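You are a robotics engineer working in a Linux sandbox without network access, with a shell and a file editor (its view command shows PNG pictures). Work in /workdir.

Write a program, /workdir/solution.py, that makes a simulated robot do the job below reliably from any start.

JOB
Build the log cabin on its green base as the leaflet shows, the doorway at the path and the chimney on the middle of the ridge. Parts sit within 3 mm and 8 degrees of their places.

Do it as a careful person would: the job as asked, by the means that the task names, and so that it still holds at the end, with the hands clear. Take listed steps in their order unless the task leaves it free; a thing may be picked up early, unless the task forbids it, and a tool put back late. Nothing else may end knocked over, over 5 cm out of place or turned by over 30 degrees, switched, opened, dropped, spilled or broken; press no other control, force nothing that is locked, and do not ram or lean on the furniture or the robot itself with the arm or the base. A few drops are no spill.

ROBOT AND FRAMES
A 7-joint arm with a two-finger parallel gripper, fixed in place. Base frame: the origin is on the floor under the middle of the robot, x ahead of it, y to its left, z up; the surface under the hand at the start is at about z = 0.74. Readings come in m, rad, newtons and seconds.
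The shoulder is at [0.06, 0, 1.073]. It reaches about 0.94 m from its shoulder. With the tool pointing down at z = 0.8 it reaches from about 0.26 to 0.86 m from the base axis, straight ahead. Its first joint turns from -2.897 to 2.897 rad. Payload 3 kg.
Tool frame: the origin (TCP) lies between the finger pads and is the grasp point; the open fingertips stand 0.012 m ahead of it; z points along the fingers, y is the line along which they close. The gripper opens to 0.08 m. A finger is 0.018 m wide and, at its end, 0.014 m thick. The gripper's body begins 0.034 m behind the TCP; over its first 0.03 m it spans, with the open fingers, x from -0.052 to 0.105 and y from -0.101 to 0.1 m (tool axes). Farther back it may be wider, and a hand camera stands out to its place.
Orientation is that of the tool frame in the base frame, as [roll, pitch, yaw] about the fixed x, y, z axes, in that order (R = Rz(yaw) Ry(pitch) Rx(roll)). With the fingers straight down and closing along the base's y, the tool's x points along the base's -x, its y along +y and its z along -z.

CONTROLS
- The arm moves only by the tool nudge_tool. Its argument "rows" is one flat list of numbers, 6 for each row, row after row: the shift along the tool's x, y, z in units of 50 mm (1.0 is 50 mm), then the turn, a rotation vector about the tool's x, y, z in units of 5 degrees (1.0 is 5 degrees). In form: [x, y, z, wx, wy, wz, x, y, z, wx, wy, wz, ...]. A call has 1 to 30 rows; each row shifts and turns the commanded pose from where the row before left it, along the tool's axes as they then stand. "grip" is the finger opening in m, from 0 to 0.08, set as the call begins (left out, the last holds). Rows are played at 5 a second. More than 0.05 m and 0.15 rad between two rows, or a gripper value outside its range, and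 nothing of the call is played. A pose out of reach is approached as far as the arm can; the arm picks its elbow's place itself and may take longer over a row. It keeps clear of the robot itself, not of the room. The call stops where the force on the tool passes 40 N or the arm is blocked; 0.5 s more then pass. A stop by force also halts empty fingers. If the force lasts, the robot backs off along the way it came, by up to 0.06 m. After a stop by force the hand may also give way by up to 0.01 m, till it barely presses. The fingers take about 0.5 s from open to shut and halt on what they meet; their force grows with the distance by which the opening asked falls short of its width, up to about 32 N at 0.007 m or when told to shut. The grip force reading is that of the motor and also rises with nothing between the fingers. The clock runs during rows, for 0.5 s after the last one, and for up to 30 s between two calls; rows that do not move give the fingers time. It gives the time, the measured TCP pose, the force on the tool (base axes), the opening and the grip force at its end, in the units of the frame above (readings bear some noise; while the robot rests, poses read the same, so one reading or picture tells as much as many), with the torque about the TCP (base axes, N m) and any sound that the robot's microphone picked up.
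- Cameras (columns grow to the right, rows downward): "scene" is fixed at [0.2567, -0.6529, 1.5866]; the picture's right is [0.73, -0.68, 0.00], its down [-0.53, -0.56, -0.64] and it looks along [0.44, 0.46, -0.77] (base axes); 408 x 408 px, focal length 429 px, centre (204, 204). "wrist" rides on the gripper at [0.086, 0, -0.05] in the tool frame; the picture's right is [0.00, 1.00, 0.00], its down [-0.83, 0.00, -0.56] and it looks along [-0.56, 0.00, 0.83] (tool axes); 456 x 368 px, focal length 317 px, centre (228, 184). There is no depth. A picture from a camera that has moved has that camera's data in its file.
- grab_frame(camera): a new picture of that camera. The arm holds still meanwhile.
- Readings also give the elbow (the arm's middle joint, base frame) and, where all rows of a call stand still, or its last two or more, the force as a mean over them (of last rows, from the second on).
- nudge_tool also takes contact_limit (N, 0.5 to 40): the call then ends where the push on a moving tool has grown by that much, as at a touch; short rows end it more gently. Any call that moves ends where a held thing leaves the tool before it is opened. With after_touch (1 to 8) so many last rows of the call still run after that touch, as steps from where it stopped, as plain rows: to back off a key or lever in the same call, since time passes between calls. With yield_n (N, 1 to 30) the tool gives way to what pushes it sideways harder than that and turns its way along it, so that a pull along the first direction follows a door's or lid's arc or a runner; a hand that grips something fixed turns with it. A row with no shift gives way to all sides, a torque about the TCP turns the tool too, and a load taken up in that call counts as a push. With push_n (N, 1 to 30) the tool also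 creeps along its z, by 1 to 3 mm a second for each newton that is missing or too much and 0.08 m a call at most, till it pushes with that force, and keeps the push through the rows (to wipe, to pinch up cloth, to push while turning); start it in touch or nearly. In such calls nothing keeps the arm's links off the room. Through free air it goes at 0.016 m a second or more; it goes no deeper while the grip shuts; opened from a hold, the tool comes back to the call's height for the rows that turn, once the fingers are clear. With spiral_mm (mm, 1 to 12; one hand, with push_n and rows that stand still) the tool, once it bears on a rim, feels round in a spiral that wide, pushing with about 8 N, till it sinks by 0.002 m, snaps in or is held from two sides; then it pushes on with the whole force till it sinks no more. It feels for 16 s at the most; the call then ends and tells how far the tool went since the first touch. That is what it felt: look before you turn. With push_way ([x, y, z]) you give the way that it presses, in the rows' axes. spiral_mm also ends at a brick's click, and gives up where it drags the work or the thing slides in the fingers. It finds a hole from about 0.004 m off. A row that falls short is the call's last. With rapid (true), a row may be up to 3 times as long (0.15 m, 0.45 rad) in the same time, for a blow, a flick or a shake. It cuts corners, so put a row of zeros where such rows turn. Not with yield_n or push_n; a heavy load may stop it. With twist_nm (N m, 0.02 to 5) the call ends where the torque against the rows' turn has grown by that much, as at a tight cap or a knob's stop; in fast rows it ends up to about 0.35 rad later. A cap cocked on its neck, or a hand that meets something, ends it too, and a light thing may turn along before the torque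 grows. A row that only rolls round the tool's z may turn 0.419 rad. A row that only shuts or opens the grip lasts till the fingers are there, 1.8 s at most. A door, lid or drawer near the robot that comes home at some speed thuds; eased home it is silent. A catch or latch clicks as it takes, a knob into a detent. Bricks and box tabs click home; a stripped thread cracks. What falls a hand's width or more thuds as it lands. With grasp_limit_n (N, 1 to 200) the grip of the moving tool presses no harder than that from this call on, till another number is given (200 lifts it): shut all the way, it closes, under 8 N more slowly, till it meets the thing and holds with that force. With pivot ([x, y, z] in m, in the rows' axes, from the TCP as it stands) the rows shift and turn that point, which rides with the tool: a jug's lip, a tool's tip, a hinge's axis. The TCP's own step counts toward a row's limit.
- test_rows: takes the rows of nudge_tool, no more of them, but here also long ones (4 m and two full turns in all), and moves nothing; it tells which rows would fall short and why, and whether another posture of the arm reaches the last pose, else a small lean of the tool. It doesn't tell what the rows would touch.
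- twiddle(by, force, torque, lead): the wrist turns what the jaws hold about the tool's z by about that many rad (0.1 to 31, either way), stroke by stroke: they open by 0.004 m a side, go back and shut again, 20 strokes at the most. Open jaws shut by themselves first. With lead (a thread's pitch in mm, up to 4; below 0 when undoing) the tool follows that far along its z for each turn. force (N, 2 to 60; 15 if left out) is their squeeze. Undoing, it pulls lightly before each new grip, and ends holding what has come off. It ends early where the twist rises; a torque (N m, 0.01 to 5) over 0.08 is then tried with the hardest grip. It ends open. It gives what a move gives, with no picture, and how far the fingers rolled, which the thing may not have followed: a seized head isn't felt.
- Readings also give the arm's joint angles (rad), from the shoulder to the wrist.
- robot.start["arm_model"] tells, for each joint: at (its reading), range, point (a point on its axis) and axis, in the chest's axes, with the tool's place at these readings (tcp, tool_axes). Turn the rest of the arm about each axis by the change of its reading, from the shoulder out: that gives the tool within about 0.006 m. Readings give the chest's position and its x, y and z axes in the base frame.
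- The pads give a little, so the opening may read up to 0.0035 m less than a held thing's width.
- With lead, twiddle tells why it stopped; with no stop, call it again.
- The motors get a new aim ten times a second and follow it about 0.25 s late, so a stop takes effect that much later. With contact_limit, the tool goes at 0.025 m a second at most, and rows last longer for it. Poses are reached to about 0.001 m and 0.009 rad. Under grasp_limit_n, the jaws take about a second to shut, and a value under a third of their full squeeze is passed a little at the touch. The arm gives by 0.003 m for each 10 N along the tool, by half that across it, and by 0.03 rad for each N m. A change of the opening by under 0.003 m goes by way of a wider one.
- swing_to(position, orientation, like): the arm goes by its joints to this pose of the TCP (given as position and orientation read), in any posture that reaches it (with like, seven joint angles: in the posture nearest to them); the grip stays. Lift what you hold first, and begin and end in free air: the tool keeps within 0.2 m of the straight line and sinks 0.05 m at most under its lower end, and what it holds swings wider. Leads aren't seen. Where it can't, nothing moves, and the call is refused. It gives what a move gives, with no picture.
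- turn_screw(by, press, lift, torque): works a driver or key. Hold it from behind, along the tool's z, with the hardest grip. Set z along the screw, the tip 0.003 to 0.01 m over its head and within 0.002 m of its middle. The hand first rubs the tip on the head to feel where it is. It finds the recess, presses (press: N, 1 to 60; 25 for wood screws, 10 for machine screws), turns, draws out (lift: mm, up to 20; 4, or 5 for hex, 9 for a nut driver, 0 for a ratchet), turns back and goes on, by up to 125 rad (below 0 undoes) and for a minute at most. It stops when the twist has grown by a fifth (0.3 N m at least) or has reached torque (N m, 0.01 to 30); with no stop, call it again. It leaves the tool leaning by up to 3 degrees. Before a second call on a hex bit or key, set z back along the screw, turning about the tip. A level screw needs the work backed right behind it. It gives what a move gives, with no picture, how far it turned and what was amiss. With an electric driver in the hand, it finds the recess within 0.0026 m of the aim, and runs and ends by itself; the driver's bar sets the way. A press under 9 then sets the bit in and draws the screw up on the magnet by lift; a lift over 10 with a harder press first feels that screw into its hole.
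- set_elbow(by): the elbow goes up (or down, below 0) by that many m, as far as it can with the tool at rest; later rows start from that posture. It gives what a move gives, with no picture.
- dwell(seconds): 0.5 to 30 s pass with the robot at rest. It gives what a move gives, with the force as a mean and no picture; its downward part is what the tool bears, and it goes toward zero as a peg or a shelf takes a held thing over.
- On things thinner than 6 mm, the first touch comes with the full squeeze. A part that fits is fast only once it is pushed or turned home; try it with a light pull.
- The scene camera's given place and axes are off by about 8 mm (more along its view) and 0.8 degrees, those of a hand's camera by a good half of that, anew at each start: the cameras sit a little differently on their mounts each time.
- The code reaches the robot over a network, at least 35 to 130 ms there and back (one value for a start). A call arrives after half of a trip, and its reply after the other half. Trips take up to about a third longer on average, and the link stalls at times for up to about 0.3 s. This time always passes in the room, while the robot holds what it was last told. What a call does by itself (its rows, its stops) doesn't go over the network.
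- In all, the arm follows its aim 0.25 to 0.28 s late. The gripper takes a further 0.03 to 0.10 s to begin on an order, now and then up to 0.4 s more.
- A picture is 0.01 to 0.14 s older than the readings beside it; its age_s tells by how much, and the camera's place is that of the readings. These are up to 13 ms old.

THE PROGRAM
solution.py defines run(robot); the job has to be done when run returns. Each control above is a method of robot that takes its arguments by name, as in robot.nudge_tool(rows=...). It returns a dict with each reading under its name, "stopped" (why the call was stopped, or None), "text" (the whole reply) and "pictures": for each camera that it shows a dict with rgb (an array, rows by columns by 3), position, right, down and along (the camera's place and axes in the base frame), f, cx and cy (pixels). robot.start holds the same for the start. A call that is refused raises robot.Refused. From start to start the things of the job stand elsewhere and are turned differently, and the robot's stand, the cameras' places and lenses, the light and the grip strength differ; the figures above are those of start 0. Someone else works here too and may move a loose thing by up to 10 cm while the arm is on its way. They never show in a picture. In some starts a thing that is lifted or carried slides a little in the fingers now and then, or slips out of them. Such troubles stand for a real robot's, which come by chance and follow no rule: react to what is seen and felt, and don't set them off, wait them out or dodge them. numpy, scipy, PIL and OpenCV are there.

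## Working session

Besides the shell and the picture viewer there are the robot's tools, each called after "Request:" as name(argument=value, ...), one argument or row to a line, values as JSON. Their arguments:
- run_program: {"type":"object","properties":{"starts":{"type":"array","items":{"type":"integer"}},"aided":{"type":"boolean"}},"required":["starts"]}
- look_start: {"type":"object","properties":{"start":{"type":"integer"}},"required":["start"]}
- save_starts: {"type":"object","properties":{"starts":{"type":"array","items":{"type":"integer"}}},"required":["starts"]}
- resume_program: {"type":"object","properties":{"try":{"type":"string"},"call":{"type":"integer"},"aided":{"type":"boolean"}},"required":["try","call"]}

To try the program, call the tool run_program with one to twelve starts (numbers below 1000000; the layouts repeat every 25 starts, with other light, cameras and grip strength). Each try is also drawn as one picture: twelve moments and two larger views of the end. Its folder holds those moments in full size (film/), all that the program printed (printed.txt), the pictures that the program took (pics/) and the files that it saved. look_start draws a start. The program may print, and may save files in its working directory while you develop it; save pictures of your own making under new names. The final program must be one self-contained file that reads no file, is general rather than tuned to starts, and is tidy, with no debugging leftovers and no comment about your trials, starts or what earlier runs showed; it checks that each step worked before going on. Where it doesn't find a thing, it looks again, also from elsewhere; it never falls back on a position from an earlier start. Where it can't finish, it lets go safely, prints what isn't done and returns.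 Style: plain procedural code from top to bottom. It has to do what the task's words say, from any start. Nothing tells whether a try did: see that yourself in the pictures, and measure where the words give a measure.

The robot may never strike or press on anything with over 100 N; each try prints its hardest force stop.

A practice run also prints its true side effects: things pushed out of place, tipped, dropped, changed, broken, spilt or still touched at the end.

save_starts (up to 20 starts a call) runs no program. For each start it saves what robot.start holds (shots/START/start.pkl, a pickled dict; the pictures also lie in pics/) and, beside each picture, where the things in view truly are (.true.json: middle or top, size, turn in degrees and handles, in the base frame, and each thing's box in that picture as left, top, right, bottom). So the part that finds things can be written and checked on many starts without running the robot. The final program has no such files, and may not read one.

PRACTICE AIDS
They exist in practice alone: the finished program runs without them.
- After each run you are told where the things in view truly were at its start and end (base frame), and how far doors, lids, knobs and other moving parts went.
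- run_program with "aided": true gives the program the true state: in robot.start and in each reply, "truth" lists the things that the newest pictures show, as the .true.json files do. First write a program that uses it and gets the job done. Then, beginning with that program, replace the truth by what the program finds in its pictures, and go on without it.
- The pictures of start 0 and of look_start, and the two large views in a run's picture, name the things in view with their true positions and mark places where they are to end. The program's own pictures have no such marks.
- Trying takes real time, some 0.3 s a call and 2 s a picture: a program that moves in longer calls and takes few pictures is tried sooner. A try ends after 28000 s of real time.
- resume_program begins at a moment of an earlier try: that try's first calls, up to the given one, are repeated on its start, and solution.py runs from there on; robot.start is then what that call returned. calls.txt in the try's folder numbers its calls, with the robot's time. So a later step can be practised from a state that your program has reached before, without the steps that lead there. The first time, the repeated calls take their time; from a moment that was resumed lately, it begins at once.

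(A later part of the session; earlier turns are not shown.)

Request:
run_program(
  starts=[25,31,34,37,38,39,40,42,43,45],
)

```text
start 25: the program ran to its end; ended at 849 s after 558 calls; force stops 0; side effects: none; picture: runs/021_start25/film.png
truly, at the start (base frame, m): cabin base middle [0.694, -0.036, 0.757], turned -92.0 degrees; side wall log middle [0.533, 0.307, 0.758], turned -108.0 degrees; side wall log middle [0.603, 0.265, 0.759], turned -91.0 degrees; side wall log middle [0.648, 0.264, 0.759], turned -91.0 degrees; side wall log middle [0.693, 0.264, 0.759], turned -91.0 degrees; side wall log middle [0.738, 0.263, 0.759], turned -91.0 degrees; side wall log middle [0.858, 0.253, 0.755], turned 35.0 degrees; door log middle [0.566, 0.156, 0.759], turned 115.0 degrees; end wall log middle [0.5, -0.203, 0.75], turned 102.0 degrees; door log middle [0.619, 0.124, 0.759], turned 0.0 degrees; end wall log middle [0.602, -0.229, 0.759], turned -90.0 degrees; door log middle [0.699, 0.12, 0.759], turned -91.0 degrees; end wall log middle [0.647, -0.229, 0.759], turned -90.0 degrees; door log middle [0.753, 0.129, 0.759], turned 56.0 degrees; end wall log middle [0.692, -0.229, 0.759], turned -90.0 degrees; cabin gable middle [0.737, -0.229, 0.77], turned -90.0 degrees
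truly, at the end (base frame, m): cabin base middle [0.693, -0.036, 0.757], turned -92.0 degrees; side wall log middle [0.708, -0.077, 0.822], turned 178.0 degrees; side wall log middle [0.71, 0.003, 0.803], turned 178.0 degrees; side wall log middle [0.708, -0.077, 0.803], turned 178.0 degrees; side wall log middle [0.707, -0.076, 0.783], turned 178.0 degrees; side wall log middle [0.71, 0.004, 0.783], turned 178.0 degrees; side wall log middle [0.71, 0.003, 0.822], turned -2.0 degrees; door log middle [0.639, 0.005, 0.793], turned 88.0 degrees; end wall log middle [0.638, -0.035, 0.812], turned 88.0 degrees; door log middle [0.636, -0.074, 0.774], turned -92.0 degrees; end wall log middle [0.78, -0.039, 0.774], turned -92.0 degrees; door log middle [0.639, 0.006, 0.774], turned -92.0 degrees; end wall log middle [0.78, -0.038, 0.793], turned -92.0 degrees; door log middle [0.637, -0.075, 0.793], turned 89.0 degrees; end wall log middle [0.78, -0.039, 0.812], turned -92.0 degrees; cabin gable middle [0.78, -0.038, 0.843], turned -92.0 degrees
The cabin is built.

start 31: the program ran to its end; ended at 1105 s after 718 calls; force stops 0; side effects: none; picture: runs/021_start31/film.png
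truly, at the start (base frame, m): cabin base middle [0.678, -0.039, 0.757], turned -90.0 degrees; side wall log middle [0.436, 0.245, 0.75], turned -102.0 degrees; side wall log middle [0.574, 0.284, 0.759], turned -92.0 degrees; side wall log middle [0.624, 0.294, 0.759], turned 92.0 degrees; side wall log middle [0.665, 0.284, 0.759], turned -79.0 degrees; side wall log middle [0.715, 0.313, 0.759], turned -95.0 degrees; side wall log middle [0.769, 0.267, 0.759], turned -88.0 degrees; door log middle [0.492, 0.144, 0.75], turned -89.0 degrees; end wall log middle [0.518, -0.234, 0.757], turned -11.0 degrees; door log middle [0.63, 0.119, 0.759], turned -88.0 degrees; end wall log middle [0.603, -0.229, 0.759], turned -90.0 degrees; door log middle [0.708, 0.132, 0.759], turned -162.0 degrees; end wall log middle [0.648, -0.229, 0.759], turned -90.0 degrees; door log middle [0.768, 0.146, 0.759], turned 19.0 degrees; end wall log middle [0.693, -0.229, 0.759], turned -90.0 degrees; cabin gable middle [0.738, -0.229, 0.77], turned -90.0 degrees
truly, at the end (base frame, m): cabin base middle [0.599, -0.043, 0.757], turned -95.0 degrees; side wall log middle [0.618, -0.005, 0.783], turned 174.0 degrees; side wall log middle [0.61, -0.085, 0.822], turned 174.0 degrees; side wall log middle [0.617, -0.005, 0.803], turned 174.0 degrees; door log middle [0.547, 0.002, 0.774], turned -95.0 degrees; end wall log middle [0.685, -0.051, 0.774], turned 84.0 degrees; end wall log middle [0.684, -0.052, 0.793], turned -95.0 degrees; door log middle [0.547, 0.002, 0.793], turned 84.0 degrees; end wall log middle [0.543, -0.038, 0.812], turned -96.0 degrees; end wall log middle [0.684, -0.053, 0.812], turned -95.0 degrees; cabin gable middle [0.684, -0.052, 0.843], turned -96.0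 degrees; roof panel middle [0.617, -0.012, 0.853], turned -6.0 degrees; cabin gable middle [0.543, -0.037, 0.843], turned 84.0 degrees; roof panel middle [0.609, -0.078, 0.853], turned -6.0 degrees; chimney middle [0.614, -0.044, 0.884], turned 84.0 degrees; wall log board middle [0.658, 0.225, 0.744], turned -88.0 degrees
The cabin is built.

start 34: the program ran to its end; ended at 1769 s after 1082 calls; force stops 1, the hardest at 40 N; side effects: none; picture: runs/021_start34/film.png
truly, at the start (base frame, m): cabin base middle [0.665, -0.099, 0.757], turned -88.0 degrees; side wall log middle [0.548, 0.2, 0.759], turned -85.0 degrees; side wall log middle [0.593, 0.204, 0.759], turned -85.0 degrees; side wall log middle [0.638, 0.208, 0.759], turned -85.0 degrees; side wall log middle [0.682, 0.212, 0.759], turned -85.0 degrees; side wall log middle [0.727, 0.216, 0.759], turned -85.0 degrees; side wall log middle [0.772, 0.22, 0.759], turned -85.0 degrees; door log middle [0.462, 0.08, 0.75], turned -90.0 degrees; end wall log middle [0.475, -0.257, 0.75], turned -76.0 degrees; door log middle [0.614, 0.045, 0.759], turned 147.0 degrees; end wall log middle [0.607, -0.292, 0.759], turned -91.0 degrees; door log middle [0.704, 0.069, 0.759], turned -85.0 degrees; end wall log middle [0.652, -0.293, 0.759], turned -91.0 degrees; door log middle [0.766, 0.075, 0.759], turned -85.0 degrees; end wall log middle [0.697, -0.293, 0.759], turned -91.0 degrees; cabin gable middle [0.562, -0.475, 0.77], turned -94.0 degrees
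truly, at the end (base frame, m): cabin base middle [0.665, -0.099, 0.757], turned -88.0 degrees; side wall log middle [0.682, -0.138, 0.783], turned -178.0 degrees; side wall log middle [0.682, -0.139, 0.803], turned -178.0 degrees; side wall log middle [0.679, -0.059, 0.783], turned -178.0 degrees; side wall log middle [0.682, -0.138, 0.822], turned -178.0 degrees; side wall log middle [0.679, -0.058, 0.822], turned -178.0 degrees; side wall log middle [0.679, -0.059, 0.803], turned -178.0 degrees; door log middle [0.608, -0.061, 0.793], turned -88.0 degrees; end wall log middle [0.751, -0.096, 0.774], turned 92.0 degrees; door log middle [0.611, -0.141, 0.793], turned 92.0 degrees; end wall log middle [0.609, -0.101, 0.812], turned -88.0 degrees; door log middle [0.611, -0.141, 0.774], turned -88.0 degrees; end wall log middle [0.751, -0.096, 0.812], turned -88.0 degrees; door log middle [0.608, -0.061, 0.774], turned -88.0 degrees; end wall log middle [0.751, -0.096, 0.793], turned -88.0 degrees; cabin gable middle [0.752, -0.095, 0.844], turned -88.0 degrees
Not done: still to be placed: roof panel, roof panel, chimney

start 37: the program ran to its end; ended at 935 s after 593 calls; force stops 0; side effects: none; picture: runs/021_start37/film.png
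truly, at the start (base frame, m): cabin base middle [0.615, 0.417, 0.757], turned -49.0 degrees; side wall log middle [0.257, 0.524, 0.756], turned -169.0 degrees; side wall log middle [0.349, 0.577, 0.759], turned -44.0 degrees; side wall log middle [0.38, 0.61, 0.759], turned -44.0 degrees; side wall log middle [0.411, 0.643, 0.759], turned -44.0 degrees; side wall log middle [0.442, 0.675, 0.759], turned -44.0 degrees; side wall log middle [0.461, 0.722, 0.759], turned -45.0 degrees; door log middle [0.355, 0.305, 0.75], turned 79.0 degrees; end wall log middle [0.597, 0.147, 0.75], turned -44.0 degrees; door log middle [0.479, 0.504, 0.759], turned -44.0 degrees; end wall log middle [0.694, 0.229, 0.759], turned -45.0 degrees; door log middle [0.546, 0.54, 0.759], turned 5.0 degrees; end wall log middle [0.726, 0.261, 0.759], turned -45.0 degrees; door log middle [0.564, 0.594, 0.759], turned -44.0 degrees; end wall log middle [0.758, 0.292, 0.759], turned -45.0 degrees; cabin gable middle [0.789, 0.324, 0.77], turned -45.0 degrees
truly, at the end (base frame, m): cabin base middle [0.615, 0.417, 0.757], turned -49.0 degrees; side wall log middle [0.653, 0.397, 0.803], turned 41.0 degrees; side wall log middle [0.6, 0.457, 0.803], turned -139.0 degrees; side wall log middle [0.653, 0.396, 0.783], turned -139.0 degrees; side wall log middle [0.6, 0.457, 0.783], turned -139.0 degrees; side wall log middle [0.652, 0.397, 0.822], turned -139.0 degrees; door log middle [0.546, 0.41, 0.774], turned -49.0 degrees; end wall log middle [0.572, 0.38, 0.812], turned -49.0 degrees; door log middle [0.599, 0.35, 0.793], turned -49.0 degrees; end wall log middle [0.68, 0.473, 0.774], turned -49.0 degrees; door log middle [0.599, 0.35, 0.774], turned -49.0 degrees; end wall log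 middle [0.68, 0.474, 0.793], turned -49.0 degrees; door log middle [0.547, 0.411, 0.793], turned -49.0 degrees; end wall log middle [0.68, 0.473, 0.812], turned -49.0 degrees; cabin gable middle [0.679, 0.473, 0.843], turned -49.0 degrees; roof panel middle [0.604, 0.453, 0.853], turned 41.0 degrees
The cabin is built.

start 38: the program ran to its end; ended at 1144 s after 682 calls; force stops 0; side effects: none; picture: runs/021_start38/film.png
truly, at the start (base frame, m): cabin base middle [0.479, 0.57, 0.757], turned -41.0 degrees; side wall log middle [0.127, 0.543, 0.75], turned -53.0 degrees; side wall log middle [0.205, 0.718, 0.759], turned -45.0 degrees; side wall log middle [0.237, 0.75, 0.759], turned -45.0 degrees; side wall log middle [0.245, 0.806, 0.759], turned -54.0 degrees; side wall log middle [0.3, 0.814, 0.759], turned -45.0 degrees; side wall log middle [0.344, 0.829, 0.759], turned 138.0 degrees; door log middle [0.159, 0.598, 0.75], turned 161.0 degrees; end wall log middle [0.522, 0.344, 0.759], turned -45.0 degrees; door log middle [0.321, 0.634, 0.759], turned 70.0 degrees; end wall log middle [0.554, 0.375, 0.759], turned -45.0 degrees; door log middle [0.376, 0.686, 0.759], turned -45.0 degrees; end wall log middle [0.586, 0.407, 0.759], turned -45.0 degrees; door log middle [0.429, 0.706, 0.759], turned 159.0 degrees; end wall log middle [0.618, 0.439, 0.759], turned -45.0 degrees; cabin gable middle [0.65, 0.47, 0.77], turned -45.0 degrees
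truly, at the end (base frame, m): cabin base middle [0.479, 0.57, 0.757], turned -41.0 degrees; side wall log middle [0.52, 0.554, 0.783], turned -131.0 degrees; side wall log middle [0.46, 0.607, 0.783], turned -131.0 degrees; side wall log middle [0.46, 0.607, 0.803], turned -131.0 degrees; side wall log middle [0.46, 0.607, 0.822], turned -132.0 degrees; door log middle [0.412, 0.554, 0.774], turned 139.0 degrees; end wall log middle [0.536, 0.634, 0.774], turned -41.0 degrees; door log middle [0.472, 0.501, 0.774], turned -41.0 degrees; end wall log middle [0.443, 0.527, 0.812], turned -41.0 degrees; end wall log middle [0.537, 0.634, 0.793], turned -41.0 degrees; door log middle [0.412, 0.554, 0.793], turned 138.0 degrees; end wall log middle [0.537, 0.634, 0.812], turned -41.0 degrees; cabin gable middle [0.538, 0.634, 0.843], turned -42.0 degrees; roof panel middle [0.465, 0.603, 0.853], turned 48.0 degrees; cabin gable middle [0.443, 0.528, 0.843], turned -42.0 degrees; roof panel middle [0.515, 0.559, 0.853], turned 48.0 degrees
The cabin is built.

start 39: the program ran to its end; ended at 791 s after 503 calls; force stops 0; side effects: none; picture: runs/021_start39/film.png
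truly, at the start (base frame, m): cabin base middle [0.668, -0.035, 0.757], turned -87.0 degrees; side wall log middle [0.442, 0.25, 0.75], turned 79.0 degrees; side wall log middle [0.592, 0.259, 0.759], turned -88.0 degrees; side wall log middle [0.637, 0.26, 0.759], turned -88.0 degrees; side wall log middle [0.682, 0.262, 0.759], turned -88.0 degrees; side wall log middle [0.727, 0.263, 0.759], turned -88.0 degrees; side wall log middle [0.772, 0.265, 0.759], turned -88.0 degrees; door log middle [0.555, 0.113, 0.759], turned 27.0 degrees; end wall log middle [0.563, -0.25, 0.759], turned -87.0 degrees; door log middle [0.665, 0.122, 0.759], turned -43.0 degrees; end wall log middle [0.598, -0.253, 0.759], turned -92.0 degrees; door log middle [0.715, 0.093, 0.759], turned 100.0 degrees; end wall log middle [0.653, -0.246, 0.759], turned -87.0 degrees; door log middle [0.787, 0.101, 0.759], turned -3.0 degrees; end wall log middle [0.698, -0.243, 0.759], turned -87.0 degrees; cabin gable middle [0.383, -0.193, 0.762], turned -173.0 degrees
truly, at the end (base frame, m): cabin base middle [0.668, -0.035, 0.757], turned -87.0 degrees; side wall log middle [0.681, 0.005, 0.803], turned -178.0 degrees; side wall log middle [0.685, -0.075, 0.803], turned -178.0 degrees; side wall log middle [0.681, 0.005, 0.783], turned -178.0 degrees; side wall log middle [0.684, -0.075, 0.783], turned -178.0 degrees; side wall log middle [0.681, 0.006, 0.822], turned -178.0 degrees; door log middle [0.613, -0.077, 0.774], turned -88.0 degrees; end wall log middle [0.612, -0.037, 0.812], turned -88.0 degrees; door log middle [0.61, 0.003, 0.774], turned -88.0 degrees; end wall log middle [0.754, -0.031, 0.812], turned -88.0 degrees; door log middle [0.613, -0.078, 0.793], turned 92.0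 degrees; end wall log middle [0.753, -0.032, 0.793], turned -88.0 degrees; door log middle [0.61, 0.003, 0.793], turned -88.0 degrees; end wall log middle [0.754, -0.032, 0.774], turned -88.0 degrees; cabin gable middle [0.754, -0.031, 0.843], turned -88.0 degrees; roof panel middle [0.682, -0.001, 0.853], turned 2.0 degrees
The cabin is built.

start 40: the program ran to its end; ended at 1264 s after 899 calls; force stops 0; side effects: none; picture: runs/021_start40/film.png
truly, at the start (base frame, m): cabin base middle [0.567, -0.022, 0.757], turned 90.0 degrees; side wall log middle [0.464, 0.244, 0.75], turned 82.0 degrees; side wall log middle [0.552, 0.263, 0.759], turned -90.0 degrees; side wall log middle [0.597, 0.263, 0.759], turned -90.0 degrees; side wall log middle [0.642, 0.263, 0.759], turned -90.0 degrees; side wall log middle [0.688, 0.301, 0.759], turned 84.0 degrees; side wall log middle [0.796, 0.303, 0.755], turned -45.0 degrees; door log middle [0.527, 0.119, 0.759], turned -90.0 degrees; end wall log middle [0.471, -0.158, 0.757], turned 171.0 degrees; door log middle [0.575, 0.137, 0.759], turned 119.0 degrees; end wall log middle [0.553, -0.229, 0.759], turned -90.0 degrees; door log middle [0.651, 0.119, 0.759], turned -90.0 degrees; end wall log middle [0.598, -0.229, 0.759], turned -90.0 degrees; door log middle [0.678, 0.175, 0.759], turned -91.0 degrees; end wall log middle [0.643, -0.229, 0.759], turned -90.0 degrees; cabin gable middle [0.688, -0.229, 0.77], turned -90.0 degrees
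truly, at the end (base frame, m): cabin base middle [0.567, -0.022, 0.757], turned 90.0 degrees; side wall log middle [0.552, 0.018, 0.822], turned 0.0 degrees; side wall log middle [0.551, 0.018, 0.783], turned -180.0 degrees; side wall log middle [0.552, 0.018, 0.803], turned 0.0 degrees; door log middle [0.622, 0.018, 0.774], turned -90.0 degrees; end wall log middle [0.481, -0.022, 0.812], turned -90.0 degrees; door log middle [0.623, 0.018, 0.793], turned 90.0 degrees; end wall log middle [0.481, -0.022, 0.774], turned -89.0 degrees; end wall log middle [0.481, -0.022, 0.793], turned -89.0 degrees; end wall log middle [0.623, -0.021, 0.812], turned -90.0 degrees; cabin gable middle [0.481, -0.022, 0.843], turned -90.0 degrees; roof panel middle [0.552, -0.055, 0.853], turned 0.0 degrees; cabin gable middle [0.623, -0.021, 0.843], turned -90.0 degrees; roof panel middle [0.553, 0.012, 0.853], turned 0.0 degrees; chimney middle [0.552, -0.022, 0.884], turned 90.0 degrees; wall log board middle [0.62, 0.225, 0.744], turned -90.0 degrees
The cabin is built.

start 42: the program ran to its end; ended at 1165 s after 761 calls; force stops 0; side effects: none; picture: runs/021_start42/film.png
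truly, at the start (base frame, m): cabin base middle [0.534, 0.485, 0.757], turned -45.0 degrees; side wall log middle [0.253, 0.602, 0.759], turned -50.0 degrees; side wall log middle [0.275, 0.655, 0.759], turned -47.0 degrees; side wall log middle [0.308, 0.686, 0.759], turned -47.0 degrees; side wall log middle [0.34, 0.717, 0.759], turned -47.0 degrees; side wall log middle [0.373, 0.747, 0.759], turned -47.0 degrees; side wall log middle [0.406, 0.778, 0.759], turned -47.0 degrees; door log middle [0.229, 0.493, 0.75], turned 171.0 degrees; end wall log middle [0.589, 0.241, 0.759], turned -32.0 degrees; door log middle [0.385, 0.532, 0.759], turned 61.0 degrees; end wall log middle [0.59, 0.316, 0.759], turned -37.0 degrees; door log middle [0.447, 0.631, 0.759], turned 6.0 degrees; end wall log middle [0.655, 0.332, 0.759], turned -45.0 degrees; door log middle [0.526, 0.655, 0.759], turned -150.0 degrees; end wall log middle [0.687, 0.363, 0.759], turned -45.0 degrees; cabin gable middle [0.448, 0.224, 0.762], turned -45.0 degrees
truly, at the end (base frame, m): cabin base middle [0.533, 0.484, 0.757], turned -45.0 degrees; side wall log middle [0.573, 0.467, 0.803], turned -135.0 degrees; side wall log middle [0.516, 0.524, 0.783], turned -135.0 degrees; side wall log middle [0.573, 0.467, 0.783], turned -135.0 degrees; side wall log middle [0.516, 0.523, 0.803], turned -135.0 degrees; side wall log middle [0.572, 0.467, 0.822], turned -135.0 degrees; side wall log middle [0.516, 0.524, 0.822], turned -135.0 degrees; door log middle [0.465, 0.474, 0.774], turned 135.0 degrees; end wall log middle [0.595, 0.546, 0.793], turned -45.0 degrees; door log middle [0.522, 0.417, 0.774], turned -45.0 degrees; end wall log middle [0.494, 0.445, 0.812], turned -45.0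 degrees; door log middle [0.523, 0.417, 0.793], turned -45.0 degrees; end wall log middle [0.594, 0.546, 0.774], turned -45.0 degrees; door log middle [0.466, 0.474, 0.793], turned 135.0 degrees; end wall log middle [0.594, 0.546, 0.812], turned -45.0 degrees; cabin gable middle [0.594, 0.546, 0.843], turned -45.0 degrees
The cabin is built.

start 43: the program ran to its end; ended at 1015 s after 639 calls; force stops 0; side effects: none; picture: runs/021_start43/film.png
truly, at the start (base frame, m): cabin base middle [0.565, 0.445, 0.757], turned -47.0 degrees; side wall log middle [0.272, 0.595, 0.759], turned -46.0 degrees; side wall log middle [0.304, 0.626, 0.759], turned -46.0 degrees; side wall log middle [0.336, 0.657, 0.759], turned -46.0 degrees; side wall log middle [0.369, 0.689, 0.759], turned -46.0 degrees; side wall log middle [0.401, 0.72, 0.759], turned -46.0 degrees; side wall log middle [0.434, 0.751, 0.759], turned -46.0 degrees; door log middle [0.336, 0.405, 0.75], turned -122.0 degrees; end wall log middle [0.6, 0.211, 0.75], turned -46.0 degrees; door log middle [0.426, 0.522, 0.759], turned 141.0 degrees; end wall log middle [0.659, 0.264, 0.759], turned -45.0 degrees; door log middle [0.492, 0.598, 0.759], turned -117.0 degrees; end wall log middle [0.69, 0.296, 0.759], turned -45.0 degrees; door log middle [0.527, 0.664, 0.759], turned -30.0 degrees; end wall log middle [0.722, 0.328, 0.759], turned -45.0 degrees; cabin gable middle [0.647, 0.227, 0.77], turned 140.0 degrees
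truly, at the end (base frame, m): cabin base middle [0.565, 0.445, 0.757], turned -47.0 degrees; side wall log middle [0.549, 0.484, 0.803], turned -137.0 degrees; side wall log middle [0.604, 0.426, 0.783], turned -136.0 degrees; side wall log middle [0.604, 0.426, 0.803], turned -137.0 degrees; side wall log middle [0.549, 0.484, 0.783], turned -136.0 degrees; side wall log middle [0.548, 0.485, 0.822], turned -137.0 degrees; door log middle [0.552, 0.376, 0.793], turned 134.0 degrees; end wall log middle [0.525, 0.407, 0.812], turned -47.0 degrees; door log middle [0.497, 0.435, 0.774], turned 133.0 degrees; end wall log middle [0.628, 0.504, 0.812], turned 133.0 degrees; door log middle [0.552, 0.377, 0.774], turned 134.0 degrees; end wall log middle [0.628, 0.504, 0.793], turned -47.0 degrees; door log middle [0.497, 0.435, 0.793], turned -47.0 degrees; end wall log middle [0.628, 0.504, 0.774], turned -46.0 degrees; cabin gable middle [0.627, 0.505, 0.843], turned 133.0 degrees; roof panel middle [0.553, 0.481, 0.853], turned 43.0 degrees
The cabin is built.

start 45: the program ran to its end; ended at 934 s after 583 calls; force stops 0; side effects: none; picture: runs/021_start45/film.png
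truly, at the start (base frame, m): cabin base middle [0.656, -0.033, 0.757], turned -91.0 degrees; side wall log middle [0.48, 0.255, 0.754], turned 49.0 degrees; side wall log middle [0.593, 0.28, 0.759], turned -92.0 degrees; side wall log middle [0.638, 0.279, 0.759], turned -92.0 degrees; side wall log middle [0.683, 0.277, 0.759], turned -92.0 degrees; side wall log middle [0.728, 0.275, 0.759], turned -92.0 degrees; side wall log middle [0.773, 0.274, 0.759], turned -92.0 degrees; door log middle [0.535, 0.126, 0.759], turned 102.0 degrees; end wall log middle [0.557, -0.229, 0.759], turned -90.0 degrees; door log middle [0.597, 0.128, 0.759], turned -61.0 degrees; end wall log middle [0.602, -0.229, 0.759], turned -90.0 degrees; door log middle [0.716, 0.082, 0.747], turned -2.0 degrees; end wall log middle [0.647, -0.229, 0.759], turned -90.0 degrees; door log middle [0.767, 0.15, 0.759], turned 122.0 degrees; end wall log middle [0.692, -0.229, 0.759], turned -90.0 degrees; cabin gable middle [0.767, -0.194, 0.77], turned -51.0 degrees
truly, at the end (base frame, m): cabin base middle [0.656, -0.033, 0.757], turned -91.0 degrees; side wall log middle [0.673, 0.007, 0.803], turned -2.0 degrees; side wall log middle [0.671, -0.073, 0.803], turned 178.0 degrees; side wall log middle [0.67, -0.073, 0.783], turned 178.0 degrees; side wall log middle [0.673, 0.007, 0.783], turned 179.0 degrees; side wall log middle [0.673, 0.006, 0.822], turned 178.0 degrees; door log middle [0.599, -0.071, 0.793], turned 89.0 degrees; end wall log middle [0.743, -0.036, 0.812], turned -92.0 degrees; door log middle [0.599, -0.071, 0.774], turned -92.0 degrees; end wall log middle [0.742, -0.035, 0.793], turned -91.0 degrees; door log middle [0.601, 0.009, 0.793], turned -92.0 degrees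; end wall log middle [0.6, -0.031, 0.812], turned -92.0 degrees; door log middle [0.601, 0.008, 0.774], turned 89.0 degrees; end wall log middle [0.742, -0.035, 0.774], turned -92.0 degrees; cabin gable middle [0.601, -0.031, 0.843], turned 88.0 degrees; roof panel middle [0.672, 0.0, 0.853], turned -2.0 degrees
The cabin is built.
```

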